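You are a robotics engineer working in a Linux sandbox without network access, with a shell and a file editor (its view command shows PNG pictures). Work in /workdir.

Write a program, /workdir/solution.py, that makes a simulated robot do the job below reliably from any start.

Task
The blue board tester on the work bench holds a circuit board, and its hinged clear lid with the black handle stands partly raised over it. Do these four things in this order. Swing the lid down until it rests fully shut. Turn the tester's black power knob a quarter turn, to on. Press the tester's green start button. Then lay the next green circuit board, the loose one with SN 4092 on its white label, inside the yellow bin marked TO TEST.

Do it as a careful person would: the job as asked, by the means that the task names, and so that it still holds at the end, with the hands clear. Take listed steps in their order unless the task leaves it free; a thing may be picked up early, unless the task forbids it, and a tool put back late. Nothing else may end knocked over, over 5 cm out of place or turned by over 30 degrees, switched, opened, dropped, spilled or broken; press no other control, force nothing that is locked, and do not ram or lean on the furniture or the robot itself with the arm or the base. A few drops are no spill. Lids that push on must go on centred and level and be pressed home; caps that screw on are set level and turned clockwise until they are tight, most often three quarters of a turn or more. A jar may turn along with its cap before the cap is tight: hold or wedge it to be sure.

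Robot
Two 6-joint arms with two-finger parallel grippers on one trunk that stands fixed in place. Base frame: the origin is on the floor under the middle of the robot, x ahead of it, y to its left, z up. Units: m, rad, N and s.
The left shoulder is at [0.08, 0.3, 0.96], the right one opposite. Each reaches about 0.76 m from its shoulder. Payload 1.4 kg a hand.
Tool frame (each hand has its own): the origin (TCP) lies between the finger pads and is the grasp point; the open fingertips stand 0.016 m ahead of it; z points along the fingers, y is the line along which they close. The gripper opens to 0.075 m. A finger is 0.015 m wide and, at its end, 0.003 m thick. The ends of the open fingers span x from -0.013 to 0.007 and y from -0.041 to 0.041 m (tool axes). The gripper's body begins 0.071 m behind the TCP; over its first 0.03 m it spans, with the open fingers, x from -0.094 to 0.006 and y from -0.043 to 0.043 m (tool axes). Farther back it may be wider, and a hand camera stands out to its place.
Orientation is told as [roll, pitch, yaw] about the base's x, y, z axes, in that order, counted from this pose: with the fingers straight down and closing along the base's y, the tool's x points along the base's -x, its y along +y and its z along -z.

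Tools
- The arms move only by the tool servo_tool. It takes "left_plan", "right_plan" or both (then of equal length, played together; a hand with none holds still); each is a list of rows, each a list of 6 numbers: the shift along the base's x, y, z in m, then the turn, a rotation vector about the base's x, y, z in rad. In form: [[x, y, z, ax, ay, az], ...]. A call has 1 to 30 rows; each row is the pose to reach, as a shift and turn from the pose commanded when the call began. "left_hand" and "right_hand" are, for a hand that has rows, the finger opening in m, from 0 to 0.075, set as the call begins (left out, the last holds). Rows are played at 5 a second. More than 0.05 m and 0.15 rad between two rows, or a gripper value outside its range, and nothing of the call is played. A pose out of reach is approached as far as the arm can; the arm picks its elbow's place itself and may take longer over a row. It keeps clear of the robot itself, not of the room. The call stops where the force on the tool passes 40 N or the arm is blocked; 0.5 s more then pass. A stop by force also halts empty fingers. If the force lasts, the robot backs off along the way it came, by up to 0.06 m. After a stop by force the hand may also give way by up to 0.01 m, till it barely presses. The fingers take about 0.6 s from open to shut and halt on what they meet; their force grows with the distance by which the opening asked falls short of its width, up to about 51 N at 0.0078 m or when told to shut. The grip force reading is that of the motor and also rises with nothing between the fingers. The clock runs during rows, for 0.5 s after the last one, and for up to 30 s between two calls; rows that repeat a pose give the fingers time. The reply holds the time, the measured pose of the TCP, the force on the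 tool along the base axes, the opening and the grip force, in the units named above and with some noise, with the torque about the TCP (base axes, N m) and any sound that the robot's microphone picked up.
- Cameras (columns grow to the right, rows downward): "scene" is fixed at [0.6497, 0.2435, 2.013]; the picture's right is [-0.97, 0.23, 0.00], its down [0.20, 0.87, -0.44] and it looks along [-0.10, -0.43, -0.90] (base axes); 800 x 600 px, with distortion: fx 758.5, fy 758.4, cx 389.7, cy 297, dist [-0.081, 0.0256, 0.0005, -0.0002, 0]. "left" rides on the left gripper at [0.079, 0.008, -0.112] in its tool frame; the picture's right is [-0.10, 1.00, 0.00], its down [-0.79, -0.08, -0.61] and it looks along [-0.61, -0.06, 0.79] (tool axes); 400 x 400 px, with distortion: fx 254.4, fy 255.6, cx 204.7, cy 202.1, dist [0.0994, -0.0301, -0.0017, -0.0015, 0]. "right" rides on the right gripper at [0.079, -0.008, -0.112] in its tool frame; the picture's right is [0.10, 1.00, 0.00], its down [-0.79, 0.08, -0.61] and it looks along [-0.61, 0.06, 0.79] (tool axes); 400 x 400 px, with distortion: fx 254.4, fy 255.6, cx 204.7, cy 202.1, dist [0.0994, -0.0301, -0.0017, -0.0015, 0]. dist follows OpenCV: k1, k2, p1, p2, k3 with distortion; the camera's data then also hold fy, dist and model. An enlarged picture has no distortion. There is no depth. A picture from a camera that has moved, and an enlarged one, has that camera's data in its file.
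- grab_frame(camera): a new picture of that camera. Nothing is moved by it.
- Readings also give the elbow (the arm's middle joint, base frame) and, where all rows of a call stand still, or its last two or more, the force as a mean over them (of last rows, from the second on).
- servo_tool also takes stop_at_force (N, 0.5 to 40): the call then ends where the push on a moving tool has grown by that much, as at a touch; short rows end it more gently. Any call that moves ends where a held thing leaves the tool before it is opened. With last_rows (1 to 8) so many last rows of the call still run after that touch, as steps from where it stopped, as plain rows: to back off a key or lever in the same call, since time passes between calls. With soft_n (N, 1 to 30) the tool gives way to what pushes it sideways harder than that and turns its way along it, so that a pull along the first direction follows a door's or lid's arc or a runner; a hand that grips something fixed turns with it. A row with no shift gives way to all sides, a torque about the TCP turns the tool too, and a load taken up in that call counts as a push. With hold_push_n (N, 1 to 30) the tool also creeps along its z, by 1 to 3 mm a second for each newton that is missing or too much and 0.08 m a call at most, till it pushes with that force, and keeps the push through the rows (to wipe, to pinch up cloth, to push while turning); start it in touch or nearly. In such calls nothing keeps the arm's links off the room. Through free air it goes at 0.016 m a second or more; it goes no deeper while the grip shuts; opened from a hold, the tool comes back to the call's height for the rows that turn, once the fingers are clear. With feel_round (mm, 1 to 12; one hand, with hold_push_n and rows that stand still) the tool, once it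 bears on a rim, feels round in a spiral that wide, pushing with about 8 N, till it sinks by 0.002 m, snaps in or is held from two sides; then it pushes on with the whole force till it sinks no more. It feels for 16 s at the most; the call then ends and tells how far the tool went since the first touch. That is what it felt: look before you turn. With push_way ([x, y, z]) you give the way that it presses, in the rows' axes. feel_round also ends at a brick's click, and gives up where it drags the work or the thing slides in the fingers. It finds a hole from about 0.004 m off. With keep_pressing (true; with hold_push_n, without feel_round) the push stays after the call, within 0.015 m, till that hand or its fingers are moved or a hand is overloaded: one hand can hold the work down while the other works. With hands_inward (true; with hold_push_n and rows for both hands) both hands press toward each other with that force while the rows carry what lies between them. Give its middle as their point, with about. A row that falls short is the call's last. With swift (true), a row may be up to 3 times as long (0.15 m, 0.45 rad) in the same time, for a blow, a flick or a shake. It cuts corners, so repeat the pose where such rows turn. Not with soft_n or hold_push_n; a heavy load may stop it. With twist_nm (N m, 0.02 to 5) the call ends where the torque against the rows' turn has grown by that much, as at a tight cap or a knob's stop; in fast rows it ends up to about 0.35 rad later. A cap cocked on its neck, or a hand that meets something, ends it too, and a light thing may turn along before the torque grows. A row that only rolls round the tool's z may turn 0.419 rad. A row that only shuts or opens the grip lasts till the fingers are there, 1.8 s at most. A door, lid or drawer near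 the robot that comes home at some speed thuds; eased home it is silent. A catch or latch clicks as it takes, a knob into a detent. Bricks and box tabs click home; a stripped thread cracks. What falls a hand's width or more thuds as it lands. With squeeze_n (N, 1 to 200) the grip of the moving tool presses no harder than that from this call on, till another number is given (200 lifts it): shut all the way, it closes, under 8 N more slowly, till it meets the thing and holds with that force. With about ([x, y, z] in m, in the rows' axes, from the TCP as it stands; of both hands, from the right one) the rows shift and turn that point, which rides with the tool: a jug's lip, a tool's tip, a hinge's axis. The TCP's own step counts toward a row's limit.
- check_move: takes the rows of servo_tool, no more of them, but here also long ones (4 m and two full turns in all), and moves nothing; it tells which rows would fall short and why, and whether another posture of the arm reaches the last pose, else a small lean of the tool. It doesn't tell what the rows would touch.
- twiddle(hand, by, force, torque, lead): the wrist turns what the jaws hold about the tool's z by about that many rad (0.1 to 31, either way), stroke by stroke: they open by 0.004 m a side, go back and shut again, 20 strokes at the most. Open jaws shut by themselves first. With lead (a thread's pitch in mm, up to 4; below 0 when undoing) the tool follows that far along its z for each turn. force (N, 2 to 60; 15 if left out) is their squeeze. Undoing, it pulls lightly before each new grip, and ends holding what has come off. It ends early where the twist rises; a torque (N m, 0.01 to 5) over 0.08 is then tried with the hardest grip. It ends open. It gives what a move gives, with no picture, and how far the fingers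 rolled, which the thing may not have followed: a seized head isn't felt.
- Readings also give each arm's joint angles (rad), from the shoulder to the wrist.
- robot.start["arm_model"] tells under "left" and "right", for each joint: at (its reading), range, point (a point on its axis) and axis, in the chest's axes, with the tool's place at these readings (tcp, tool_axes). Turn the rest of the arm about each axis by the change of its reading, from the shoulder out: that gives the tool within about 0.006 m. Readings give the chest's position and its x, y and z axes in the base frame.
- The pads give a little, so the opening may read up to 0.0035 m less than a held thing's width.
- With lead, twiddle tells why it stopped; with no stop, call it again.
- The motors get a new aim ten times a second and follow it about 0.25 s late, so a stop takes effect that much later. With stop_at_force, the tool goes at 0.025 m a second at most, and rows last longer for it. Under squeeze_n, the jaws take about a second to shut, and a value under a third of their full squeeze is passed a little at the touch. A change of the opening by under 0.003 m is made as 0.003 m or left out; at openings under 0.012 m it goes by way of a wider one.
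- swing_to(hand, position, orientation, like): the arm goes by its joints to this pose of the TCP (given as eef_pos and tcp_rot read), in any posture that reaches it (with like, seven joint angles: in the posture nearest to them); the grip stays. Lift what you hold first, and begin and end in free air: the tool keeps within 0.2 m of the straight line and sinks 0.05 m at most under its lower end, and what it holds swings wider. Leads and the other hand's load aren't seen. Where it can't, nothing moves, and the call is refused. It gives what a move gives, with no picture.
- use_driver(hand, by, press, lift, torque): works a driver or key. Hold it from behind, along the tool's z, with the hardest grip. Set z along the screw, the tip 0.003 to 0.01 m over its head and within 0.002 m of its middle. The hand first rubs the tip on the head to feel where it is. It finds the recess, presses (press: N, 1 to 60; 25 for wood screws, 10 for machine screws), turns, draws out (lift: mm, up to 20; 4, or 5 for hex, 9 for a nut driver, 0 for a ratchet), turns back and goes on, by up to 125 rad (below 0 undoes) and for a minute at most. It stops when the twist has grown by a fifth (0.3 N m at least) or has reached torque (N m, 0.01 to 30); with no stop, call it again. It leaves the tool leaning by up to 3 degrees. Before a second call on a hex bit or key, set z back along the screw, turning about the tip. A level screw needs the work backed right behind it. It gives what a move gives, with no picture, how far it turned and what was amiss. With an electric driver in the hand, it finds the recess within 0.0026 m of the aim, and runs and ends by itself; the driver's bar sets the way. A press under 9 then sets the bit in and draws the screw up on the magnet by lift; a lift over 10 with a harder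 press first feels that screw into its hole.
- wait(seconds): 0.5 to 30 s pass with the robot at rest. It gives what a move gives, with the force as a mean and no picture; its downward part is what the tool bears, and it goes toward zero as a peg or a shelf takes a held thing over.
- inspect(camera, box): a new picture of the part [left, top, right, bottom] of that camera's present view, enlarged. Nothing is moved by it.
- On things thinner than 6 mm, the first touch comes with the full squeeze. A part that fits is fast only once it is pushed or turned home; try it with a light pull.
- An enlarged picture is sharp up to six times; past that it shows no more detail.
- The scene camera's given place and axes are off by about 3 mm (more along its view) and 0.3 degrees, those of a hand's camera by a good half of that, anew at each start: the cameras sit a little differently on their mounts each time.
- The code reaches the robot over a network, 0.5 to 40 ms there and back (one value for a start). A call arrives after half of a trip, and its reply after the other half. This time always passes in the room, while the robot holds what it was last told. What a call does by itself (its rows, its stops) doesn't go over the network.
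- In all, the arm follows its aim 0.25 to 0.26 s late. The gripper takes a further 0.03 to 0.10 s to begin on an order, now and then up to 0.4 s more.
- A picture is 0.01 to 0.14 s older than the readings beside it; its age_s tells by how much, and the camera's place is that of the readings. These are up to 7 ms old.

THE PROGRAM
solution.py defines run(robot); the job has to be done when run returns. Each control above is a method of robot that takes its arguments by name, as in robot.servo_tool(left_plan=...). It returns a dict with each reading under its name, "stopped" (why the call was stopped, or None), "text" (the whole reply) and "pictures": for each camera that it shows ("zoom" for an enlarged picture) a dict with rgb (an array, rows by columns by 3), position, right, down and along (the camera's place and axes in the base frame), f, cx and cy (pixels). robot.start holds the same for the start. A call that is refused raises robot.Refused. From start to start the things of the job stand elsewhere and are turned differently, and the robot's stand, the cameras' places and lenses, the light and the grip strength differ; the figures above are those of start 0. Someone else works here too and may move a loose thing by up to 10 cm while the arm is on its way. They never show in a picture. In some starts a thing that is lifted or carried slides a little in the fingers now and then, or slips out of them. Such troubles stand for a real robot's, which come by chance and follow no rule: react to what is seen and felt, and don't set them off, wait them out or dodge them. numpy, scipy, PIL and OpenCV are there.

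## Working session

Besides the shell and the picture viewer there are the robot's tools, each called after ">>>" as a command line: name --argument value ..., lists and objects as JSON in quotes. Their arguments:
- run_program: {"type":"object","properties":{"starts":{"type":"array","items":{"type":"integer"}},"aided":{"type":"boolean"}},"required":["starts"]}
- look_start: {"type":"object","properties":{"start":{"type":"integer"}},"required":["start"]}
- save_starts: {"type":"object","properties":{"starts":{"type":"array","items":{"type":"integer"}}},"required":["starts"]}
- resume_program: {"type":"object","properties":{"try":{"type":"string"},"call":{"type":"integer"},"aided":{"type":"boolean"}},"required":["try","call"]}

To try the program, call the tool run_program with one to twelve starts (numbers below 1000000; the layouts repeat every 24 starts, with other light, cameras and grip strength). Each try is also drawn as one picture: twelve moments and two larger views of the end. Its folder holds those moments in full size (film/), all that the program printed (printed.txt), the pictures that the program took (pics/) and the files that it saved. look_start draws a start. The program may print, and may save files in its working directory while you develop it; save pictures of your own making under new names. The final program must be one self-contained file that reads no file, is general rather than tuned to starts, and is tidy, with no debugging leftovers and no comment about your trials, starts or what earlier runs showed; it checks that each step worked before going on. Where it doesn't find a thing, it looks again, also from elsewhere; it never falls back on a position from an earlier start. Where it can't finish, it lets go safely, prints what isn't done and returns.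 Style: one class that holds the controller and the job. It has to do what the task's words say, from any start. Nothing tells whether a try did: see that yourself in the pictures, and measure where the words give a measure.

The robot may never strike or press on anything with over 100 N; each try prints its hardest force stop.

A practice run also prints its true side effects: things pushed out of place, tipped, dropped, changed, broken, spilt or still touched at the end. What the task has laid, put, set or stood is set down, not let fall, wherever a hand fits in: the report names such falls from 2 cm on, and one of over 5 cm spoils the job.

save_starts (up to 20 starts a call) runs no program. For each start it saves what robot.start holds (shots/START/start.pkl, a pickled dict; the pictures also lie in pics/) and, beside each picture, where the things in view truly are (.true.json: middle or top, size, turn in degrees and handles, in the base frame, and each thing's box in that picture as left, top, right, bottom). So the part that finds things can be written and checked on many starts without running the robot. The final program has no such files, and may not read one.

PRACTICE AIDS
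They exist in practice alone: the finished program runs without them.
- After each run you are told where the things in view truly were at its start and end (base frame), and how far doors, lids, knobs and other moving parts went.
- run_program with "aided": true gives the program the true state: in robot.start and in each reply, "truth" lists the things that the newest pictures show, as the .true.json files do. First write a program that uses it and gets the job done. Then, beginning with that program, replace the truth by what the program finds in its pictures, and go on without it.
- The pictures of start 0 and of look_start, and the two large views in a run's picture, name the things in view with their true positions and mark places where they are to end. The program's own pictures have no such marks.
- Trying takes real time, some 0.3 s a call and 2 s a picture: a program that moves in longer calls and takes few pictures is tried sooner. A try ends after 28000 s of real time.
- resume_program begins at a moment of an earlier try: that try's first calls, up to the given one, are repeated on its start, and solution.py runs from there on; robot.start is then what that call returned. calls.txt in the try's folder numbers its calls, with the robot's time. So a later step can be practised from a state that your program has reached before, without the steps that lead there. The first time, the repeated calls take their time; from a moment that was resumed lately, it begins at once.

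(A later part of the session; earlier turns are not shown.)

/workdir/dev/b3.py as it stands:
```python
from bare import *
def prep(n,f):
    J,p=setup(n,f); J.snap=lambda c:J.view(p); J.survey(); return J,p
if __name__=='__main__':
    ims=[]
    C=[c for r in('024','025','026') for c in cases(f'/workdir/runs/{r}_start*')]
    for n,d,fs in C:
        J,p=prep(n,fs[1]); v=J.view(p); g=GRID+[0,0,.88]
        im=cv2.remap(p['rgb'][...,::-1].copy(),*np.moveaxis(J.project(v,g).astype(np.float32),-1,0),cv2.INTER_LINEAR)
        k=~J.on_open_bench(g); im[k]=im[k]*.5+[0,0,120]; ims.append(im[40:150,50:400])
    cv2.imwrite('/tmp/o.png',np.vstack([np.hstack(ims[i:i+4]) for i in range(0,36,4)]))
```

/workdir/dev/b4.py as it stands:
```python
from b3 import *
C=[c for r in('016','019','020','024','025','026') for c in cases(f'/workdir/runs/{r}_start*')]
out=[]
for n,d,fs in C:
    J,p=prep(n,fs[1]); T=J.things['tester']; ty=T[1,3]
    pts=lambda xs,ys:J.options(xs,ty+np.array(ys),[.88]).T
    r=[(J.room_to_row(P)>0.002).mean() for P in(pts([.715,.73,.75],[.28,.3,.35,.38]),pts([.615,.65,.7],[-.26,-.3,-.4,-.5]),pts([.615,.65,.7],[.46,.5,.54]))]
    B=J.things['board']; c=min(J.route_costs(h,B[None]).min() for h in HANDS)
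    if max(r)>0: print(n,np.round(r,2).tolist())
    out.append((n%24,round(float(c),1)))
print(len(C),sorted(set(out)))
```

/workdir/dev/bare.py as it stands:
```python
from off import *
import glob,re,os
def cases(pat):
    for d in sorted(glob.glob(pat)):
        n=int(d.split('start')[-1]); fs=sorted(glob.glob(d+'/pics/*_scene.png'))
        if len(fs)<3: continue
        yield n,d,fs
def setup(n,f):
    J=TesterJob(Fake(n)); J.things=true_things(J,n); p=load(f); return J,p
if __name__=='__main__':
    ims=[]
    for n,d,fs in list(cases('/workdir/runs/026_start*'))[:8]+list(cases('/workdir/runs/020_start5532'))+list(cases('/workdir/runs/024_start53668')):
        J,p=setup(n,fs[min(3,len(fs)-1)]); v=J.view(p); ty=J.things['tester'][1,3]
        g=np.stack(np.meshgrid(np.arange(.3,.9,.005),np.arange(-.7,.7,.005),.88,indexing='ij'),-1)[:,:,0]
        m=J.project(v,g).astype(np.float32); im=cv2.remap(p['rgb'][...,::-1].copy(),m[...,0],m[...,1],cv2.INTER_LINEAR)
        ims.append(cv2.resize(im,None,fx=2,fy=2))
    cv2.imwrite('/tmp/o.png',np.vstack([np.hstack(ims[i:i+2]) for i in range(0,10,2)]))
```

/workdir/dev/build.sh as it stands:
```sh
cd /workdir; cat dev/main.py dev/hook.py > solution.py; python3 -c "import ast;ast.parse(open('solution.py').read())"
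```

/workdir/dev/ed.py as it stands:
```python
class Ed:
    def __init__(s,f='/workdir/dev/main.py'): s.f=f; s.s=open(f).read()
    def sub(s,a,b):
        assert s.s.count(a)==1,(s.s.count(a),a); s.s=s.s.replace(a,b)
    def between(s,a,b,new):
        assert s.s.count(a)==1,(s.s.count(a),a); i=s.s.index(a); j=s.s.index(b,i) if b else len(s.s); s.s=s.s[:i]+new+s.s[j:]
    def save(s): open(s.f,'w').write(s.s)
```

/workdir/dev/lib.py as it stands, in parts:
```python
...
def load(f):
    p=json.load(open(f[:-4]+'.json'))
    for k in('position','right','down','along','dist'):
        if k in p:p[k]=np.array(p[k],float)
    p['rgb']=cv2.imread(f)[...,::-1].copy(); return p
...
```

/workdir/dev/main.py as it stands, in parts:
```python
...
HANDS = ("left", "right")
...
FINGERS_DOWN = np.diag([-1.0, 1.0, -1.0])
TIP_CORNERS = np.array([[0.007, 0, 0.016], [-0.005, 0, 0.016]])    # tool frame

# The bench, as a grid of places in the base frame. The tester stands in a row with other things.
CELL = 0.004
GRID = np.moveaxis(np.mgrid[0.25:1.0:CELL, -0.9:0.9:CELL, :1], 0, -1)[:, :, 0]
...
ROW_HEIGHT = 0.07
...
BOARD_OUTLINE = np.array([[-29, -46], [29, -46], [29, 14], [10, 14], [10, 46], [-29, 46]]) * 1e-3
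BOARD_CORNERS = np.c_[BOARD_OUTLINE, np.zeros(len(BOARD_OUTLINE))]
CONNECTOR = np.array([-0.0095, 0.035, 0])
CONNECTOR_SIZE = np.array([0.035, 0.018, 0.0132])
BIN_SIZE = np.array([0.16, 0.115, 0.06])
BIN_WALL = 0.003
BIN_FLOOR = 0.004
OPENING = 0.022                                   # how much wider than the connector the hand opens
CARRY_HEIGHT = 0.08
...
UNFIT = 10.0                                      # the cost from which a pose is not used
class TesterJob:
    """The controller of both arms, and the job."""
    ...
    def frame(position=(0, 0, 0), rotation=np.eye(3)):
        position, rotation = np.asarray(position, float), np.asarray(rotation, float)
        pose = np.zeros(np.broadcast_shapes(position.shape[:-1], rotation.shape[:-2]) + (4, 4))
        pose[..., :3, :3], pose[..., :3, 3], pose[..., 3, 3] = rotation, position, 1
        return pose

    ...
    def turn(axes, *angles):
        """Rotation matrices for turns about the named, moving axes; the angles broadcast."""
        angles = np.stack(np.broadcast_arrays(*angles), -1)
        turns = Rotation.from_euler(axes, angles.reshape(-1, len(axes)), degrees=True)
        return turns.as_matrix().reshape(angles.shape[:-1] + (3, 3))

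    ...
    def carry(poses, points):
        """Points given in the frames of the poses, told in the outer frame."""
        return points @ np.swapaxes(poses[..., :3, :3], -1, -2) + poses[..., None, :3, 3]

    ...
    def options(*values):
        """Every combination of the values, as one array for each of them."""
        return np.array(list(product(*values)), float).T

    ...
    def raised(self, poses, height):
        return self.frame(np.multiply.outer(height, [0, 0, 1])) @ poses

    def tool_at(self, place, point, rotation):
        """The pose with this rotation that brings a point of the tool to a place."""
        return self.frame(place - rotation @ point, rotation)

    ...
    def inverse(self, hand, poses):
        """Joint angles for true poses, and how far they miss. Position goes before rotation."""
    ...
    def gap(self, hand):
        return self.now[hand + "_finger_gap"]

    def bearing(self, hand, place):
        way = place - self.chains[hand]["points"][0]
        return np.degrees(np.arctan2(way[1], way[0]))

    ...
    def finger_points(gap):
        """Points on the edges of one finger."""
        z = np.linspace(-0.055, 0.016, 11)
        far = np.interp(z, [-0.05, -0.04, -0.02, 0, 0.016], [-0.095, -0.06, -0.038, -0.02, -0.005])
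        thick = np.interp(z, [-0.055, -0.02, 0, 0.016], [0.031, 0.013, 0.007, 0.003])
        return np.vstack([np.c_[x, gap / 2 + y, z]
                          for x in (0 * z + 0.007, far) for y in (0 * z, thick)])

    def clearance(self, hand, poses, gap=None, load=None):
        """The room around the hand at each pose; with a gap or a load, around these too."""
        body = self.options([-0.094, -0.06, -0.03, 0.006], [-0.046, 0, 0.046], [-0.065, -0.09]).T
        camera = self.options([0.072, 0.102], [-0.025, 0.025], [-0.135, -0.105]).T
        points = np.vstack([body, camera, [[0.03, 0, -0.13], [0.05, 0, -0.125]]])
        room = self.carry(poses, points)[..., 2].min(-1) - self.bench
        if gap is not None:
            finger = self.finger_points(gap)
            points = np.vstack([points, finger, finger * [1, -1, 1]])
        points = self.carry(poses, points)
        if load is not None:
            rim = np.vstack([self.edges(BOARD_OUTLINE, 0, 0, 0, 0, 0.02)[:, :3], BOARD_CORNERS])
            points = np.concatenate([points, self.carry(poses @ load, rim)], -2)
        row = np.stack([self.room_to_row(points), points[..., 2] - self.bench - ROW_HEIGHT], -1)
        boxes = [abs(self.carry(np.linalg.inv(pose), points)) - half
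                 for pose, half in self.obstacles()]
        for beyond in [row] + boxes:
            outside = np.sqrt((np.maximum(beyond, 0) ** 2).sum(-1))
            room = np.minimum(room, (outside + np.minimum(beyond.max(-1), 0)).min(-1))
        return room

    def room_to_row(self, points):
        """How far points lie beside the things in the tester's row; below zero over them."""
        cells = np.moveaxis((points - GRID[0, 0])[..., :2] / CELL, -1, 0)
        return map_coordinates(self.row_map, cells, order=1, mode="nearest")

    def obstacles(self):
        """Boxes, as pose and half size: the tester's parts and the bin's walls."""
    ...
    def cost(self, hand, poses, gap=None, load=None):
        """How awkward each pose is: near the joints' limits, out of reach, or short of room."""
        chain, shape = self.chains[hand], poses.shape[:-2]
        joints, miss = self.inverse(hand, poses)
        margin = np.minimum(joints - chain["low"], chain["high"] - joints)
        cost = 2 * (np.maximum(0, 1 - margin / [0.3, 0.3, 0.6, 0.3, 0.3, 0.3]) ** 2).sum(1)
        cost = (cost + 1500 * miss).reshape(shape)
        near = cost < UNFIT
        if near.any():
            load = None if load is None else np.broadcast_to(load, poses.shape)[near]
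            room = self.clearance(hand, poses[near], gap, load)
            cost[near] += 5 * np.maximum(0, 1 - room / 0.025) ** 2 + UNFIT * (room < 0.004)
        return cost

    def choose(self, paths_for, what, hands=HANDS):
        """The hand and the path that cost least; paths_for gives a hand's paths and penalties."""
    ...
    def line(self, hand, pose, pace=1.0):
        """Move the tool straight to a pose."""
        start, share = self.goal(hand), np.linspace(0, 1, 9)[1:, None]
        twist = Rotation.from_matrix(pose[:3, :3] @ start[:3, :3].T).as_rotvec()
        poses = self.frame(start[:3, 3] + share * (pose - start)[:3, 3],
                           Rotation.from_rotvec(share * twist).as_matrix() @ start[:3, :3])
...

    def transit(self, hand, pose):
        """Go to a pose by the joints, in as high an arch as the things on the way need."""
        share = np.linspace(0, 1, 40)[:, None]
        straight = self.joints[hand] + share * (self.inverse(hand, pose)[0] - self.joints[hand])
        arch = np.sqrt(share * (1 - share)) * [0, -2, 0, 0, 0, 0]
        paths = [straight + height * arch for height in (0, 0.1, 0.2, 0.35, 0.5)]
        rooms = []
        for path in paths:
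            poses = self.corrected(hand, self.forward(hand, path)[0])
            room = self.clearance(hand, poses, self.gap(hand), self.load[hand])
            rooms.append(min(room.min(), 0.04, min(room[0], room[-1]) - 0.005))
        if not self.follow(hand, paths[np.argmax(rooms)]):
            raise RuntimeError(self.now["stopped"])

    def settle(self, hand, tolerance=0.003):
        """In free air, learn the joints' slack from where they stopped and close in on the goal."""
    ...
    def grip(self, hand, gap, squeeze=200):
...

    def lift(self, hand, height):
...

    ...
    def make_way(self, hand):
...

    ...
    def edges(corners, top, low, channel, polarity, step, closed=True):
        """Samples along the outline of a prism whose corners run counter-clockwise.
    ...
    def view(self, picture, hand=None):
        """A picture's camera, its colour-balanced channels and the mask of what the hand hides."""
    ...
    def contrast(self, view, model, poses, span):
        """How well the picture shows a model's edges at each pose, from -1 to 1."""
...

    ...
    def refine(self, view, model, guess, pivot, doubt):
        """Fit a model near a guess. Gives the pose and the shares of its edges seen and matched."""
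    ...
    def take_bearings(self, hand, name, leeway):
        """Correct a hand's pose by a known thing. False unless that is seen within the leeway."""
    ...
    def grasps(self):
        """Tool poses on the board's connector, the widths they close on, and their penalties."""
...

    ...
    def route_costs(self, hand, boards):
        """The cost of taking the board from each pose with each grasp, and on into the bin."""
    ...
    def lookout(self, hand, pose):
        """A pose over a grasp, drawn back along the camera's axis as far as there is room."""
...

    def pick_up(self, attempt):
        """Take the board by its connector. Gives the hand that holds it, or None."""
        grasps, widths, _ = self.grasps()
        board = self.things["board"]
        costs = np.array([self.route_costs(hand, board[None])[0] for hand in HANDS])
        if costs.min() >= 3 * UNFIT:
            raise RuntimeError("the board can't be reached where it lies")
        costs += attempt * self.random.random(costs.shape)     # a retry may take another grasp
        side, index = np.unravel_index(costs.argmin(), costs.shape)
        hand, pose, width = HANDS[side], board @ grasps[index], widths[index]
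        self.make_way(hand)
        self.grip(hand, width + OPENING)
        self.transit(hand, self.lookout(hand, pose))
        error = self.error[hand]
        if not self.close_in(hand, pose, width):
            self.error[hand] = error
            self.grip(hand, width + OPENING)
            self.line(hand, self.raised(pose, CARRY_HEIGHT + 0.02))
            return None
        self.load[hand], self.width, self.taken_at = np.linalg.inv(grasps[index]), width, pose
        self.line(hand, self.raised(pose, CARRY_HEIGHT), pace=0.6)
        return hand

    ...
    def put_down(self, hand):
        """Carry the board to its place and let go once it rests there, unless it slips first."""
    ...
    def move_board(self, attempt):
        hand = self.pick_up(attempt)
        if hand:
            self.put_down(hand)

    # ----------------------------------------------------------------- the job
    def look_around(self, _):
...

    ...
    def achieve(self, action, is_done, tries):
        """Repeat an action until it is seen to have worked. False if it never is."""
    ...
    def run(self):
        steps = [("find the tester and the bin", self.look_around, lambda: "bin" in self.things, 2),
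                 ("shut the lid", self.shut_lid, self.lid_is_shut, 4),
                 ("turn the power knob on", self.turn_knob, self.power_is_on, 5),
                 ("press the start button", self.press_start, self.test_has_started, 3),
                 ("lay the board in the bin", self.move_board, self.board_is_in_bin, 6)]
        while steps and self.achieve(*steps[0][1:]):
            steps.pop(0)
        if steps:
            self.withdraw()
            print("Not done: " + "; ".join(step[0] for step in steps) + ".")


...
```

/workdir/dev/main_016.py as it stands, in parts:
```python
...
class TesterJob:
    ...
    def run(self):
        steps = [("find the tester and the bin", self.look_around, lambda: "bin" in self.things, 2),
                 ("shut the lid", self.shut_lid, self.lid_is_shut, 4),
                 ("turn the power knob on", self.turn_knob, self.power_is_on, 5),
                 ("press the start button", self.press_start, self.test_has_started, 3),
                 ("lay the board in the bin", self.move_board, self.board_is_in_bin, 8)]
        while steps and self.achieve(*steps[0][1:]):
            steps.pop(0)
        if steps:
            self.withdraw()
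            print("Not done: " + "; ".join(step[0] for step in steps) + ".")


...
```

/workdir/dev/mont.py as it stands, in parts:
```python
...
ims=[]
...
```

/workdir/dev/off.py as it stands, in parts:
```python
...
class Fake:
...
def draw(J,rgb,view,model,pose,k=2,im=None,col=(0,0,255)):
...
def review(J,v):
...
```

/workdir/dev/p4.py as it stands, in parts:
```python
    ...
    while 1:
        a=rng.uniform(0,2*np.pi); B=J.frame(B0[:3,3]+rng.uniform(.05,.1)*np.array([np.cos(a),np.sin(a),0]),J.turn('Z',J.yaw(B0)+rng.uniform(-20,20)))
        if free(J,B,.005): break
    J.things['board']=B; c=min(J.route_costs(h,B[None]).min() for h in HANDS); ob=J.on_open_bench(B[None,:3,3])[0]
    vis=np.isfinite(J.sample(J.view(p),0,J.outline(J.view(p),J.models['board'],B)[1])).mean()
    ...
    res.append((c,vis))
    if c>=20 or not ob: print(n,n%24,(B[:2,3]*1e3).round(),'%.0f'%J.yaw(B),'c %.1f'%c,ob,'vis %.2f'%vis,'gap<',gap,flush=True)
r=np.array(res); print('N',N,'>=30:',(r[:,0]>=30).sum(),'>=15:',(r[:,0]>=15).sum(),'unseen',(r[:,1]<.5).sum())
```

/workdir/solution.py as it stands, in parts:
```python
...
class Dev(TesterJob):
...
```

View /tmp/o.png

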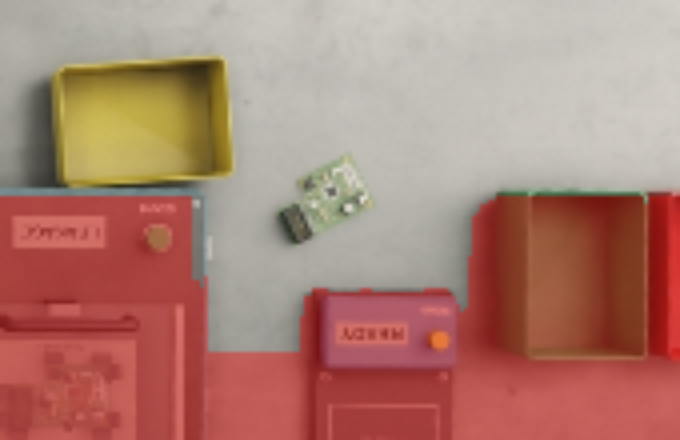

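```bash
cd /workdir; ls runs/029_start269081/film; python3 dev/mont.py /tmp/o.png 3 400 runs/029_start269081/fit_07_board.jpg runs/029_start269081/film/0[24]*.png 2>&1 | tail -1; grep -E "close_in|Trouble" runs/029_start269081/log.txt | grep grip | sed 's/  */ /g' | cut -c1-120; python3 - <<'E'
import sys; sys.path.insert(0,'/workdir/dev')
from b3 import *
J,p=prep(269081,'/workdir/runs/029_start269081/pics/112_scene.png')
J.things['board']=B=J.frame([.611,.021,.88],J.turn('Z',-153))
g,w,pen=J.grasps(); H=J.options((0, 90, 180, 270), range(-15, 56, 10), (-1, 0, 1)).T
for h in HANDS:
    c=J.route_costs(h,B[None])[0]
    for i in np.argsort(c)[:4]:
        P=B@g[i]; q=J.inverse(h,P)[0][0]
        print(h,H[i],'%.1f'%c[i],'room %.0f'%(1e3*J.clearance(h,P[None],w[i]+OPENING)[0]),'z',np.round(P[:3,2],2).tolist(),'x',np.round(P[:3,0],2).tolist(),np.round(q,2).tolist())
m=J.robot.start['arm_model']['right']
for k in('point','axis','at','tcp','tool_axes'): print(k,np.round(m[k],3).tolist())
E
```

```text
00_138s.png
01_147s.png
02_148s.png
03_159s.png
04_187s.png
05_198s.png
06_228s.png
07_256s.png
08_270s.png
09_286s.png
10_311s.png
11_313s.png
 173.6 r grip/close_in n 6 p [625.7 -11.7 929.9] err [ 0.7 0.6 24.3] r2.1 F [0 0 6] gap 0.0 
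 213.7 r grip/close_in n 6 p [625.7 -13.3 928.8] err [ 0.7 -1.1 23.3] r1.3 F [1 1 6] gap 0.0 
 254.0 r grip/close_in n 6 p [624.0 -13.2 928.7] err [-0.9 -0.9 23.2] r1.5 F [-3 -1 6] gap 0.0 
 296.4 r grip/close_in n 6 p [625.1 -11.6 930.8] err [ 0.1 0.7 25.3] r2.2 F [-4 -1 5] gap 0.0 
left [180.0  45.0  -1.0] 32.9 room 4 z [0.7, 0.18, -0.69] x [-0.56, -0.46, -0.69] [0.59, 1.24, 0.35, 0.87, 2.13, 0.94]
left [180.0  55.0   0.0] 34.0 room -5 z [0.73, 0.37, -0.57] x [-0.51, -0.26, -0.82] [0.65, 1.29, 0.35, 0.78, 2.38, 0.77]
left [90.0 45.0  1.0] 35.0 room 21 z [0.39, -0.59, -0.7] x [-0.25, 0.67, -0.7] [0.42, 1.23, 0.35, 0.84, 1.18, -0.58]
left [90.0 45.0 -1.0] 35.5 room 12 z [0.25, -0.67, -0.7] x [-0.39, 0.59, -0.7] [0.37, 1.25, 0.35, 0.8, 1.03, -0.44]
right [180.0  45.0  -1.0] 11.2 room 4 z [0.7, 0.18, -0.69] x [-0.56, -0.46, -0.69] [0.53, 1.04, 0.75, 0.56, 1.77, -0.11]
right [180.0  35.0   0.0] 32.1 room 5 z [0.51, 0.26, -0.82] x [-0.73, -0.37, -0.57] [0.47, 1.22, 0.35, 0.85, 1.57, 0.0]
right [180.0  35.0   1.0] 33.6 room 5 z [0.43, 0.42, -0.8] x [-0.79, -0.26, -0.56] [0.41, 1.23, 0.35, 0.84, 1.36, 0.1]
right [180.0  35.0  -1.0] 33.6 room -0 z [0.59, 0.1, -0.8] x [-0.67, -0.48, -0.56] [0.54, 1.23, 0.35, 0.84, 1.78, -0.1]
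point [[0.06, -0.3, -0.041], [0.08, -0.296, 0.0], [0.08, -0.296, 0.0], [0.114, -0.289, 0.262], [0.342, -0.243, 0.164], [0.381, -0.235, 0.09], [0.342, -0.243, 0.055]]
axis [[0.0, 0.0, 1.0], [-0.199, 0.98, 0.0], [0.0, 0.0, 0.0], [-0.199, 0.98, 0.0], [-0.199, 0.98, 0.0], [-0.98, -0.199, 0.001], [0.001, -0.008, -1.0]]
at [0.2, 0.135, 0.0, 2.072, 0.936, 1.579, 0.192]
tcp [0.299, -0.244, -0.076]
tool_axes [[-1.0, -0.008, -0.001], [-0.008, 1.0, -0.008], [0.001, -0.008, -1.0]]
```

View /workdir/runs/029_start269081/film.png

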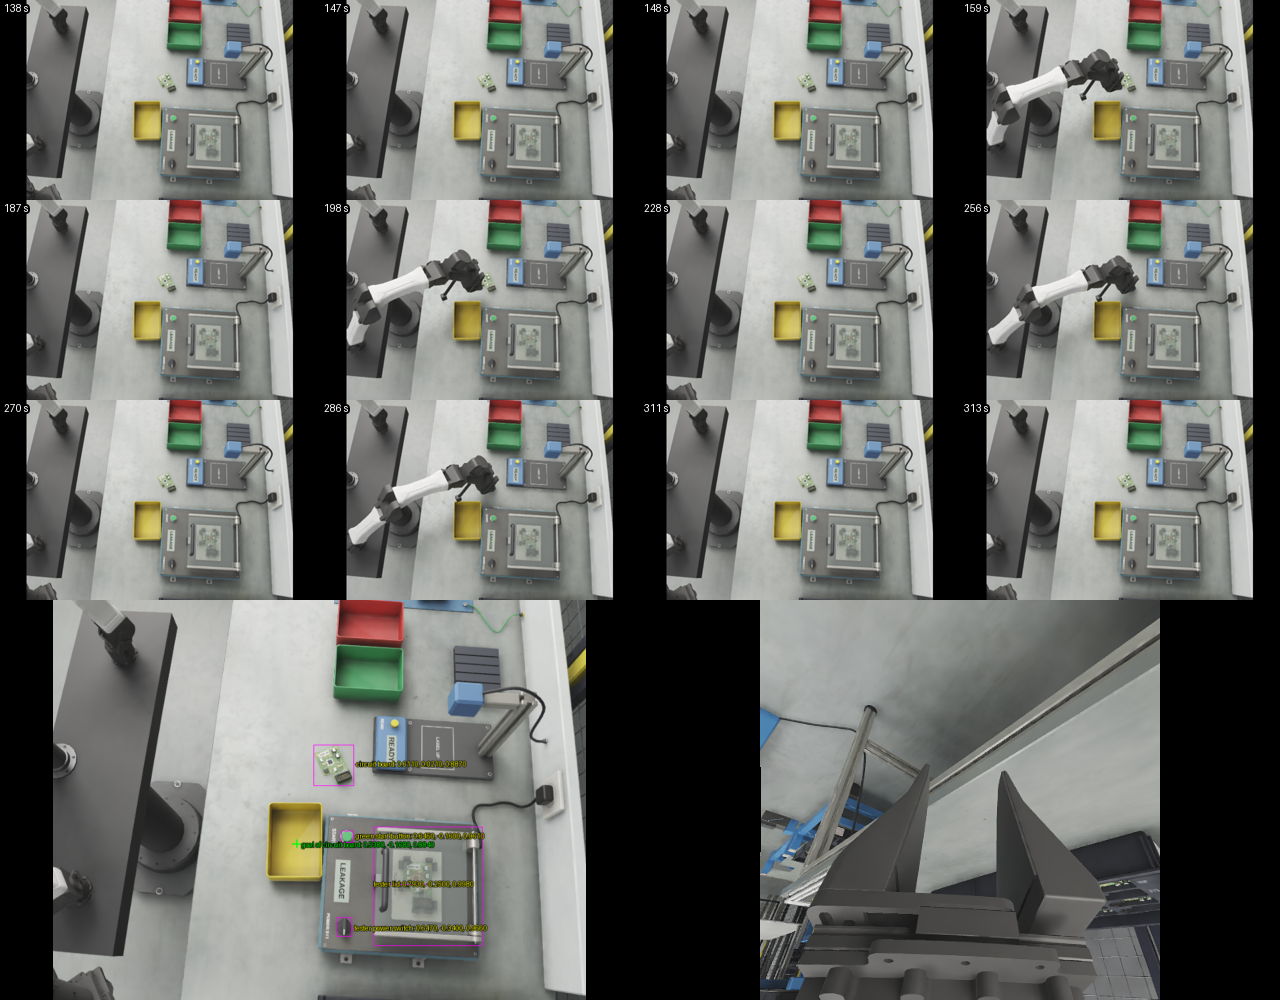

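```bash
cd /workdir/dev; python3 - <<'E'
from b3 import *
import json
J,p=prep(269081,'/workdir/runs/029_start269081/pics/112_scene.png'); v=J.view(p)
ims=[]
for f in('05_198s','07_256s'):
    im=cv2.imread(f'/workdir/runs/029_start269081/film/{f}.png'); print(im.shape)
    ims.append(cv2.resize(im[110:370,250:510],None,fx=2.2,fy=2.2,interpolation=cv2.INTER_CUBIC))
cv2.imwrite('/tmp/o.png',np.hstack(ims))
E
grep -E "^ ?(19[48]|25[46])" ../runs/029_start269081/log.txt | sed 's/  */ /g' | cut -c1-110
```

```text
(400, 640, 3)
(400, 640, 3)
 194.3 r transit/pick_up n 18 p [ 491.7 -359.7 1050.1] err [ -80.6 -324.6 65.1] r35.9 F [-3 0 -1] gap 40.0 
 198.4 r transit/pick_up n 18 p [575.5 -33.2 978.7] err [ 3.2 1.9 -6.3] r0.3 F [-4 -3 0] gap 40.0 
 198.4 FIT 11 board right seen 0.78 m 0.88 d [ 3.5 -4.6 -13.1] [1.1 2.8 0.9] at [606.4 14.7 870.6] -152.4
 198.4 FIT 12 board right seen 0.78 m 0.88 d [ 21.4 11.5 -13.6] [1.1 2.6 2.0] at [606.1 14.5 870.8] -152.8
 198.4 ERROR True [-4.1 4.9 12.8] [-1.1 -2.8 -0.9]
 254.0 r grip/close_in n 6 p [624.0 -13.2 928.7] err [-0.9 -0.9 23.2] r1.5 F [-3 -1 6] gap 0.0 
 256.1 r grip/pick_up n 6 p [630.5 -14.8 917.4] err [-0.9 -1.1 23.2] r1.6 F [1 2 7] gap 40.0 
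```

View /tmp/o.png

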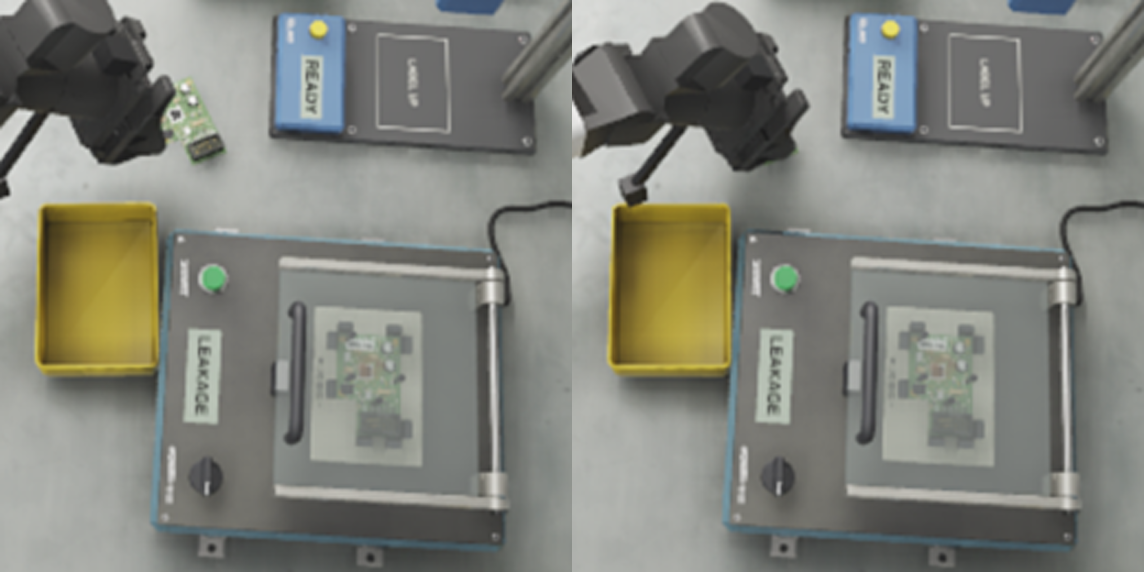

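```bash
cd /workdir/dev; cp main.py main_027.py; python3 - <<'E'
from ed import Ed
e=Ed()
e.between("    def clearance(self, hand, poses","    def room_to_row",'''    def clearance(self, poses, gap=None, load=None):
        """The room around the hand at each pose; with a gap or a load, around these too."""
        stalk = CAMERA - np.outer([0.06, 0.045, 0.03, 0], [1, 0, 0])
        body = self.options(np.linspace(-0.094, 0.006, 4), np.linspace(-0.046, 0.046, 7), [-0.065])
        points = np.vstack([stalk, body.T, body.T[[0, 3, 6, -7, -4, -1]] - [0, 0, 0.025]])
        solid = len(points)
        if gap is not None:
            finger = self.finger_points(gap)
            points = np.vstack([points, finger, finger * [1, -1, 1]])
        points = self.carry(poses, points)
        if load is not None:
            rim = np.vstack([self.edges(BOARD_OUTLINE, 0, 0, 0, 0, 0.02)[:, :3], BOARD_CORNERS])
            points = np.concatenate([points, self.carry(poses @ load, rim)], -2)
        rooms = np.full(points.shape[:-1], np.inf)
        rooms[..., :solid] = points[..., :solid, 2] - self.bench
        row = np.stack([self.room_to_row(points), points[..., 2] - self.bench - ROW_HEIGHT], -1)
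        boxes = [abs(self.carry(np.linalg.inv(pose), points)) - half
                 for pose, half in self.obstacles()]
        for beyond in [row] + boxes:
            outside = np.sqrt((np.maximum(beyond, 0) ** 2).sum(-1))
            rooms = np.minimum(rooms, outside + np.minimum(beyond.max(-1), 0))
        rooms[..., :4] -= [0.008, 0.008, 0.008, CAMERA_RADIUS]
        return rooms.min(-1)

''')
e.sub("self.clearance(hand, poses[near], gap, load)","self.clearance(poses[near], gap, load)")
e.sub("self.clearance(hand, poses, self.gap(hand), self.load[hand])","self.clearance(poses, self.gap(hand), self.load[hand])")
e.sub("""TIP_CORNERS = np.array([[0.007, 0, 0.016], [-0.005, 0, 0.016]])    # tool frame
""","""TIP_CORNERS = np.array([[0.007, 0, 0.016], [-0.005, 0, 0.016]])    # tool frame
CAMERA = np.array([0.086, 0, -0.122])                              # middle of its housing
CAMERA_RADIUS = 0.024
""")
e.save()
s=open('p4.py').read()
s=s.replace("rng.uniform(.05,.1)","rng.uniform(.07,.1)").replace("c=min(J.route_costs(h,B[None]).min() for h in HANDS);","cs=np.array([J.route_costs(h,B[None])[0] for h in HANDS]); c=cs.min(); k=np.unravel_index(cs.argmin(),cs.shape)[1]; g,w,_=J.grasps(); room=J.clearance((B@g[k])[None],w[k]+OPENING)[0];")
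s=s.replace("if c>=20 or not ob","if c>=15 or room<.008 or not ob").replace("'gap<',gap","'gap<',gap,'room %.0f'%(room*1e3)")
open('p4.py','w').write(s)
E
python3 b4.py | tail -1; for s in 1 2; do OMP_NUM_THREADS=1 timeout 500 python3 p4.py $s 250 > /tmp/p4_$s.txt & done; wait; cat /tmp/p4_[12].txt
```

```text
72 [(0, 2.7), (1, 4.6), (2, 4.4), (3, 6.3), (4, 5.3), (5, 5.2), (6, 2.7), (7, 2.3), (8, 7.6), (9, 2.3), (10, 4.5), (11, 4.4), (12, 3.4), (13, 2.5), (14, 2.7), (15, 5.7), (16, 2.7), (17, 4.4), (18, 2.8), (19, 2.9), (20, 2.7), (21, 3.3), (22, 5.3), (23, 4.4)]
269081 17 [506.0 -17.0] -157 c 7.6 True vis 0.86 gap< 0.015 room 4
269081 17 [528.0 -24.0] -145 c 15.6 True vis 0.86 gap< 0.01 room 13
244289 17 [565.0 -34.0] -120 c 21.2 True vis 0.78 gap< 0.01 room 8
N 250 >=30: 0 >=15: 2 unseen 0
210659 11 [614.0 132.0] -158 c 7.8 True vis 0.86 gap< 0.04 room 6
269081 17 [580.0  -3.0] -133 c 17.8 True vis 0.86 gap< 0.03 room 23
244289 17 [471.0 -26.0] -147 c 15.0 True vis 0.78 gap< 0.015 room 15
244289 17 [612.0  22.0] -121 c 23.6 True vis 0.78 gap< 0.03 room 21
244289 17 [581.0 -21.0] -142 c 22.0 True vis 0.78 gap< 0.01 room 8
263027 11 [546.0  57.0] -158 c 8.5 True vis 0.78 gap< 0.01 room 5
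263027 11 [613.0 108.0] -167 c 31.7 True vis 0.78 gap< 0.03 room 12
244289 17 [595.0  11.0] -142 c 21.0 True vis 0.78 gap< 0.05 room 23
N 250 >=30: 1 >=15: 6 unseen 0
```

```bash
cd /workdir/dev; python3 - <<'E'
from ed import Ed
e=Ed()
e.sub('''    def pick_up(self, attempt):
        """Take the board by its connector. Gives the hand that holds it, or None."""
        grasps, widths, _ = self.grasps()
        board = self.things["board"]
        costs = np.array([self.route_costs(hand, board[None])[0] for hand in HANDS])
        if costs.min() >= 3 * UNFIT:
            raise RuntimeError("the board can't be reached where it lies")
        costs += attempt * self.random.random(costs.shape)     # a retry may take another grasp
        side, index = np.unravel_index(costs.argmin(), costs.shape)
        hand, pose, width = HANDS[side], board @ grasps[index], widths[index]
''','''    def drag_paths(self, hand):
        """Paths on which the shut fingertips draw the board to where it is easier to take."""
        board, ways = self.things["board"], np.arange(-75, 76, 25)
        swing, lean, way = self.options((-30, -15, 0, 15, 30), (15, 25, 35, 45), ways)
        heading = self.turn("ZY", self.bearing(hand, board[:3, 3]) + swing, -lean)
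        touch = self.tool_at(self.carry(board, CHIP[None])[0], TIP_CORNERS[0],
                             heading @ FINGERS_DOWN)[:, None]
        shifts = self.frame(self.turn("Z", way[:, None]) @ [-0.02, 0, 0] * np.arange(4)[:, None])
        paths, ends = shifts @ touch, shifts[:len(ways), -1] @ board
        onward = np.min([self.route_costs(other, ends).min(1) for other in HANDS], 0)
        tight = self.cost(hand, paths[:, 1:], 0, np.linalg.inv(touch) @ board).max(1)
        return paths, tight + np.resize(onward, len(way)) / 3 + (lean / 40) ** 2

    def drag_nearer(self):
        hand, path = self.choose(self.drag_paths, "board")
        self.make_way(hand)
        self.grip(hand, 0, squeeze=20)
        self.transit(hand, self.lookout(hand, path[0]))
        if self.take_bearings(hand, "board", 0.025):
            self.line(hand, self.raised(path[0], 0.04))
            self.settle(hand)
            for pose in path[[0, -1]]:
                self.line(hand, self.raised(pose, -0.01), pace=0.3)
            self.lift(hand, CARRY_HEIGHT + 0.02)

    def pick_up(self, costs):
        """Take the board with the grasp that costs least. Gives the hand that holds it, or None."""
        grasps, widths, _ = self.grasps()
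        side, index = np.unravel_index(costs.argmin(), costs.shape)
        hand, pose, width = HANDS[side], self.things["board"] @ grasps[index], widths[index]
''')
e.sub('''        hand = self.pick_up(attempt)
        if hand:
            self.put_down(hand)
''','''        costs = np.array([self.route_costs(hand, self.things["board"][None])[0] for hand in HANDS])
        costs += attempt * self.random.random(costs.shape)     # a retry may take another grasp
        if costs.min() >= 3 * UNFIT or attempt == 4:
            self.drag_nearer()
        elif hand := self.pick_up(costs):
            self.put_down(hand)
''')
e.sub("self.board_is_in_bin, 6)]","self.board_is_in_bin, 8)]")
e.sub("""CONNECTOR_SIZE = np.array([0.035, 0.018, 0.0132])
""","""CONNECTOR_SIZE = np.array([0.035, 0.018, 0.0132])
CHIP = np.array([0.003, -0.012, 0.0035])
""")
e.save()
E
awk 'length>100' main.py; cat > b6.py <<'E'
from b3 import *
import time
for n,f,b in[(269081,'026',(611,21,-153)),(263027,'026',(613,108,-167)),(269081,'026',(565,-34,-120)),(269081,'026',(506,-17,-157)),(263027,'026',(546,57,-158)),(263027,'026',(640,130,170))]:
    J,p=prep(n,f'/workdir/runs/{f}_start{n}/pics/009_scene.png')
    J.things['board']=B=J.frame([b[0]/1e3,b[1]/1e3,.88],J.turn('Z',b[2])); t=time.time()
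    c=min(J.route_costs(h,B[None]).min() for h in HANDS)
    try:
        h,P=J.choose(J.drag_paths,'board'); S=P[-1]@np.linalg.inv(P[0]); J.things['board']=S@B
        print(b,'%.1f'%c,h,S[:2,3]*1e3,np.round(P[0][:3,2],2).tolist(),'room',J.clearance(P,0)*1e3,'then %.1f'%min(J.route_costs(h,(S@B)[None]).min() for h in HANDS),'%.1fs'%(time.time()-t))
    except RuntimeError as e: print(b,c,e)
E
python3 b6.py; cd ..; cat > dev/resume_tail.py <<'E'
def run(robot):
    import pickle
    s0 = pickle.load(open('/workdir/shots/17/start.pkl', 'rb'))
    st = dict(s0); st.update(robot.start); st['pictures'] = robot.grab_frame(camera='scene')['pictures']; robot.start = st
    d = Dev(robot); d.look_around(0); d.lid_angle = 0.0
    print(d.achieve(d.move_board, d.board_is_in_bin, 8))
E
bash dev/build.sh; cat dev/resume_tail.py >> solution.py
```

```text
(611, 21, -153) 32.1 left [-54.4  25.4] [0.51, -0.26, -0.82] room [47.2 47.2 47.2 47.2] then 4.4 1.5s
(613, 108, -167) 33.1 left [-15.5  58.0] [0.57, -0.04, -0.82] room [40.0 47.2 47.2 47.2] then 4.4 1.6s
(565, -34, -120) 21.4 left [-60.0   0.0] [0.48, -0.32, -0.82] room [31.8 33.2 34.5 35.8] then 6.4 1.5s
(506, -17, -157) 14.3 right [-54.4  25.4] [0.4, 0.13, -0.91] room [34.3 43.7 57.9 71.2] then 3.2 3.8s
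(546, 57, -158) 8.7 left [-54.4  25.4] [0.41, -0.08, -0.91] room [28.0 38.0 52.8 70.2] then 4.5 2.7s
(640, 130, 170) 5.2 left [-60.0   0.0] [0.55, -0.16, -0.82] room [39.6 47.2 47.2 47.2] then 4.4 1.3s
```

>>> resume_program --try "026_start269081" --call 79

```text
start 269081: the program ran to its end; ended at 225 s after 56 calls; force stops 0; side effects: none; picture: runs/030_start269081/film.png
truly, at the start (base frame, m): tester lid middle [0.812, -0.25, 1.056], turned to 35.0 degrees (shut 0.0, open 100.0); tester power switch middle [0.647, -0.34, 0.966], turned to 0.0 degrees (shut 0.0, open 90.0); green start button middle [0.645, -0.16, 0.961], slid to -0.0 (shut 0.0, open 0.004); circuit board middle [0.519, 0.053, 0.887], turned -138.0 degrees; test bin top [0.536, -0.167, 0.884], turned 94.0 degrees; to test bin middle [0.536, -0.167, 0.91], turned 94.0 degrees; passed bin middle [0.68, 0.25, 0.91], turned -180.0 degrees; rework bin middle [0.68, 0.385, 0.91], turned -180.0 degrees
truly, at the end (base frame, m): tester lid middle [0.793, -0.25, 0.998], turned to 0.0 degrees (shut 0.0, open 100.0); tester power switch middle [0.647, -0.34, 0.966], turned to 89.6 degrees (shut 0.0, open 90.0); green start button middle [0.645, -0.16, 0.961], slid to -0.0 (shut 0.0, open 0.004); circuit board middle [0.561, -0.155, 0.891], turned -176.0 degrees; test bin top [0.537, -0.167, 0.884], turned 94.0 degrees
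truly, parts that move: tester lid turns from 0 (shut) to 100 (open) degrees: 35 at the start, 0 to 35 on the way, 0 at the end; tester power switch turns from 0 (shut) to 90 (open) degrees: 0 at the start, 0 to 89.6 on the way, 89.6 at the end; green start button slides from 0 (shut) to 4 (open) mm: -0 at the start, -0 to -0 on the way, -0 at the end; yellow read button slides from 0 (shut) to 4 (open) mm: -0 at the start, -0 to -0 on the way, -0 at the end
True
```

```bash
cd /workdir; cat runs/030_start269081/log.txt | sed 's/  */ /g' | cut -c1-125 | grep -E "drag|board None|grip/close|let_go"
```

```text
 146.8 FIT 4 board None seen 0.86 m 0.94 d [ 0.7 -2.2 0.2] [-0.0 0.0 -0.2] at [608.3 16.9 884.4] -153.3
 155.1 l grip/drag_nearer n 6 p [ 214.1 484.1 1019.3] err [-0.3 0.3 0.3] r0.6 F [-1 -1 -2] gap 0.0 
 161.6 l transit/drag_nearer n 30 p [568.6 77.4 989.0] err [ 2.7 -2.4 5.2] r1.3 F [-4 1 -1] gap 0.0 
 164.1 l line/drag_nearer n 7 p [596.4 31.9 945.4] err [-0.4 0.3 1.5] r0.2 F [-8 4 -2] gap 0.0 
 167.2 l line/drag_nearer n 13 p [602.6 27.6 901.7] err [ 5.8 -4.0 7.8] r2.5 F [2 0 1] gap 0.0 
 170.3 l line/drag_nearer n 13 p [548.0 53.4 899.9] err [ 5.6 -3.6 6.0] r2.2 F [ 5 -3 0] gap 0.0 
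 179.7 FIT 8 board None seen 0.86 m 0.91 d [ 0.7 -0.8 -0.3] [-0.0 0.0 0.5] at [570.3 32.2 883.9] -153.1
 202.5 r grip/close_in n 6 p [589.2 2.4 903.5] err [ 2.2 -0.6 -2.0] r0.5 F [-3 -1 1] gap 17.5 
 216.0 r grip/let_go n 6 p [ 556.7 -184.6 914.0] err [ 8.3 1.9 14.5] r3.0 F [0 0 5] gap 31.7 
 224.6 FIT 17 board None seen 0.86 m 0.96 d [ 1.0 -0.8 -1.7] [0.1 0.0 0.2] at [ 558.1 -158.0 886.4] -176.1
```

```bash
cd /workdir/dev; cp main.py main_030.py; cat > t9.py <<'E'
from off import *
import glob,sys
J=TesterJob(Fake(0)); rng=np.random.default_rng(1); M=J.models['tester']
def ld(f):
    d=pickle.load(open(f,'rb')); d['view']=review(J,d['view']); return d
if __name__=='__main__':
  for f in['025_start143402/fit_17','027_start272108/fit_18','027_start272108/fit_19','027_start272108/fit_20','027_start278162/fit_17']:
    d=ld(f'/workdir/runs/{f}.pkl'); v=d['view']; R=[]
    for k in range(12):
        p,s,m=J.refine(v,M,d['guess'],d['pivot'],d['doubt']*(1 if k<6 else 1.6)); R.append((m,p))
    m,p=max(R,key=lambda r:r[0]); D=p@np.linalg.inv(d['guess'])
    print(f,[round(float(r[0]),2) for r in R],(J.carry(D,d['pivot'][None])[0]-d['pivot'])*1e3,np.degrees(Rotation.from_matrix(D[:3,:3]).as_rotvec()),[round(float(J.contrast(v,M,P,sp)),2) for P in(p,d['pose'],d['guess']) for sp in(.006,.003)])
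E
python3 t9.py; grep -B7 "FIT 18" ../runs/027_start272108/log.txt | sed 's/  */ /g' | cut -c1-130; grep "ERROR" ../runs/027_start272108/log.txt | head -9 | sed 's/  */ /g'; grep -h age_s ../runs/027_start272108/pics/0[78]*_left.json | grep -o '"age_s": [0-9.]*' | tr '\n' ' '
```

```text
025_start143402/fit_17 [0.47, 0.88, 0.46, 0.88, 0.88, 0.45, 0.88, 0.88, 0.88, 0.88, 0.88, 0.88] [ 9.4 -3.0 24.1] [ 1.5 -3.1  0.1] [0.76, 0.82, 0.36, 0.4, -0.17, -0.06]
027_start272108/fit_18 [0.29, 0.29, 0.28, 0.29, 0.29, 0.29, 0.3, 0.29, 0.31, 0.27, 0.29, 0.27] [ -3.8   6.0 -18.9] [-1.9 -5.1  0.8] [0.36, 0.26, 0.41, 0.3, 0.21, 0.09]
027_start272108/fit_19 [0.25, 0.24, 0.24, 0.29, 0.23, 0.25, 0.33, 0.32, 0.25, 0.26, 0.32, 0.27] [ 2.9 16.8 14.4] [3.5 1.2 0.7] [0.17, 0.26, 0.22, 0.26, -0.01, -0.04]
027_start272108/fit_20 [0.25, 0.31, 0.21, 0.25, 0.31, 0.31, 0.68, 0.71, 0.71, 0.51, 0.71, 0.7] [10.1 -4.0 26.3] [-2.2 -3.0 -0.4] [0.26, 0.47, 0.35, 0.29, -0.01, 0.02]
027_start278162/fit_17 [0.86, 0.86, 0.86, 0.86, 0.86, 0.86, 0.86, 0.86, 0.86, 0.86, 0.86, 0.86] [ 7.7 -1.1 20.6] [ 1.5 -2.6  0.0] [0.75, 0.81, 0.34, 0.36, -0.16, -0.12]
 114.5 l line/come_down n 7 p [626.2 -8.4 988.7] err [ 0.1 0.5 -8.6] r0.9 F [ 7 -5 2] gap 0.0 
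 116.0 l settle/settle n 5 p [626.5 -8.0 995.6] err [ 0.4 0.9 -1.7] r0.4 F [ 0 0 -3] gap 0.0 
 116.0 SLACK [[-4, -16, -5, -5, -10, -3], [5, 19, 0, 1, 0, 0]]
 117.8 l line/come_down n 6 p [627.0 -9.7 996.2] err [ 0.9 -0.8 8.9] r0.9 F [ 5 -4 2] gap 0.0 
 120.3 l bear_down/press_start n 10 p [622.7 -8.9 976.0] err [ 20.3 -12.2 61.6] r9.7 F [-8 4 7] gap 0.0 click 
 122.8 l press_start/achieve n 10 p [ 628.2 -7.5 1027.7] err [ 2.3 1.3 -26.4] r2.8 F [ 4 -2 -1] gap 0.0 
 125.3 l transit/stand_by n 10 p [ 512.3 31.7 1061.9] err [-4.8 -0.7 -7.3] r0.7 F [-4 2 -5] gap 0.0 
 125.3 FIT 18 tester left seen 1.00 m 0.27 d [ -6.9 -1.4 -16.8] [-1.7 -4.8 1.2] at [ 753.8 -102.7 967.0] 1.2
 20.0 ERROR True [-14.6 -1.7 9.5] [ 0.1 -1.2 -1.2]
 44.6 ERROR True [-14.8 -1.9 10.0] [ 0.1 -1.1 -1.4]
 52.5 ERROR True [-14.8 -0.2 9.3] [-0.3 -1.1 -1.0]
 54.6 ERROR True [-15.6 2.3 9.5] [-0.3 -1.2 -0.7]
 82.8 ERROR True [-15.3 -2.0 9.8] [ 0.1 -1.1 -1.4]
 102.4 ERROR True [-16.1 -5.6 8.2] [-3.0 0.0 0.6]
 108.8 ERROR True [-21.2 -4.9 5.5] [-2.7 0.2 0.7]
 112.4 ERROR True [-19.6 -6.7 7.2] [-2.7 0.1 0.5]
 125.3 ERROR False [-19.6 -6.7 7.2] [-2.7 0.1 0.5]
"age_s": 0.03 "age_s": 0.034 "age_s": 0.025 "age_s": 0.044 "age_s": 0.053 
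```

```bash
cd /workdir/dev; R=../runs/027_start272108; grep -A8 "FIT 18" $R/log.txt | sed 's/  */ /g' | cut -c1-130 | grep -v ERROR; awk '$2>120 && $2<132' $R/calls.txt | cut -c1-60 | tr '\n' ';'; python3 - <<'E'
import glob,json,numpy as np
for f in sorted(glob.glob('/workdir/runs/027_start272108/pics/*_left.json'))[1:7]:
    p=json.load(open(f)); print(f[-13:],np.round(p['position'],3).tolist(),np.round(p['along'],3).tolist(),p.get('age_s'),[k for k in p if k not in('position','along','right','down','f','fy','cx','cy','dist','age_s','model')])
E
python3 - <<'E'
import sys; sys.path.insert(0,'/workdir/dev')
from t9 import *
ims=[]
for f in['027_start272108/fit_18','027_start272108/fit_19','027_start272108/fit_20']:
    d=ld(f'/workdir/runs/{f}.pkl'); v=d['view']; ims.append(draw(J,v['rgb'],v,M,d['guess'])[:500:,100:700])
cv2.imwrite('/tmp/o.png',cv2.resize(np.hstack(ims),None,fx=.7,fy=.7,interpolation=cv2.INTER_AREA))
E
```

```text
 125.3 FIT 18 tester left seen 1.00 m 0.27 d [ -6.9 -1.4 -16.8] [-1.7 -4.8 1.2] at [ 753.8 -102.7 967.0] 1.2
 127.7 l transit/stand_by n 8 p [ 541.7 17.3 1090.1] err [ -0.2 -0.6 -18.1] r2.7 F [1 1 1] gap 0.0 
 127.7 FIT 19 tester left seen 0.99 m 0.29 d [10.6 21.2 8.2] [ 1.1 2.2 -0.0] at [755.5 -80.1 957.2] -0.1
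 130.5 l transit/stand_by n 10 p [ 479.1 54.1 1029.5] err [-3.5 1.5 -9.7] r0.7 F [-2 2 -5] gap 0.0 
 130.5 FIT 20 tester left seen 1.00 m 0.25 d [-10.2 15.6 -20.7] [-0.0 1.3 2.6] at [745.2 -76.0 932.7] 2.5
 130.5 ANGLE 21 pointer 92.0 score 2.98
63 120.3 s servo_tool;64 122.8 s servo_tool;65 125.3 s servo_tool;66 125.3 s grab_frame;67 127.7 s servo_tool;68 127.7 s grab_frame;69 130.5 s servo_tool;70 130.5 s grab_frame;71 130.8 s inspect;067_left.json [0.406, 0.107, 1.058] [0.817, -0.561, 0.133] 0.025 []
072_left.json [0.527, 0.07, 1.03] [0.837, -0.537, 0.1] 0.03 []
075_left.json [0.531, 0.071, 1.011] [0.834, -0.539, 0.114] 0.034 []
084_left.json [0.42, 0.117, 1.046] [0.813, -0.573, 0.106] 0.025 []
086_left.json [0.449, 0.1, 1.101] [0.82, -0.564, -0.094] 0.044 []
089_left.json [0.387, 0.138, 1.003] [0.804, -0.566, 0.18] 0.053 []
```

View /tmp/o.png

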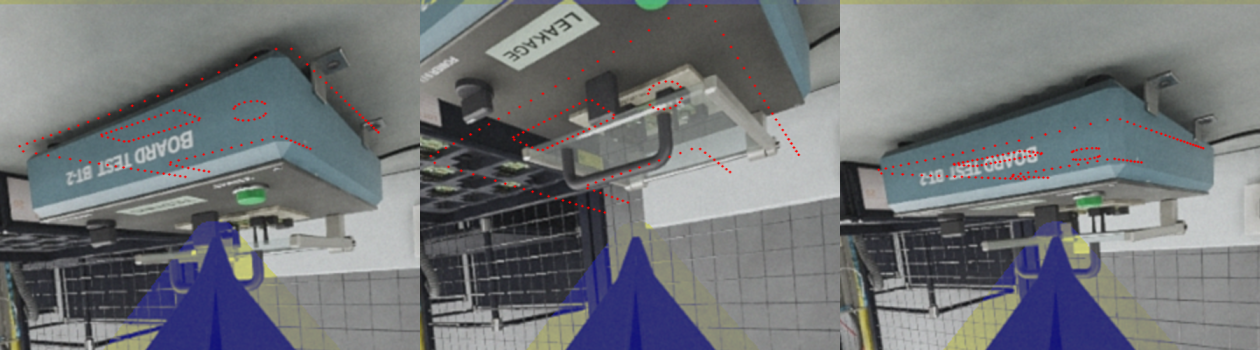

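```bash
cd /workdir; R=runs/027_start272108/pics; python3 dev/mont.py /tmp/o.png 4 300 $R/067_left.png $R/084_left.png $R/086_left.png $R/089_left.png; sed -n '51,70p' runs/027_start272108/calls.txt | cut -c1-40 | tr '\n' ';'; awk '$1>95 && $1<114' runs/027_start272108/log.txt | grep " l " | sed 's/  */ /g' | cut -c1-120
```

```text
51 102.4 s servo_tool;52 102.4 s grab_frame;53 105.1 s servo_tool;54 107.2 s servo_tool;55 108.8 s servo_tool;56 108.8 s grab_frame;57 110.8 s servo_tool;58 112.4 s servo_tool;59 112.4 s grab_frame;60 114.5 s servo_tool;61 116.0 s servo_tool;62 117.8 s servo_tool;63 120.3 s servo_tool;64 122.8 s servo_tool;65 125.3 s servo_tool;66 125.3 s grab_frame;67 127.7 s servo_tool;68 127.7 s grab_frame;69 130.5 s servo_tool;70 130.5 s grab_frame; 102.4 l transit/stand_by n 30 p [ 518.3 30.0 1071.2] err [ 1.2 -2.5 2.0] r0.7 F [-2 3 0] gap 0.0 
 105.1 l transit/come_down n 10 p [ 626.4 -5.4 1045.0] err [ 0.6 3.3 -17.1] r2.3 F [ 2 -2 2] gap 0.0 
 107.2 l line/come_down n 8 p [ 625.0 -10.4 1056.6] err [-1.1 -1.5 9.3] r1.5 F [-4 1 -1] gap 0.0 
 108.8 l settle/settle n 5 p [ 626.1 -8.7 1046.2] err [-0.0 0.2 -1.1] r0.4 F [ 6 -3 1] gap 0.0 
 110.8 l line/come_down n 7 p [ 623.4 -7.2 1029.1] err [-2.7 1.6 6.9] r0.4 F [-12 5 -5] gap 0.0 
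 112.4 l settle/settle n 5 p [ 625.1 -7.5 1027.2] err [-1.0 1.3 5.0] r0.3 F [-4 1 0] gap 0.0 
```

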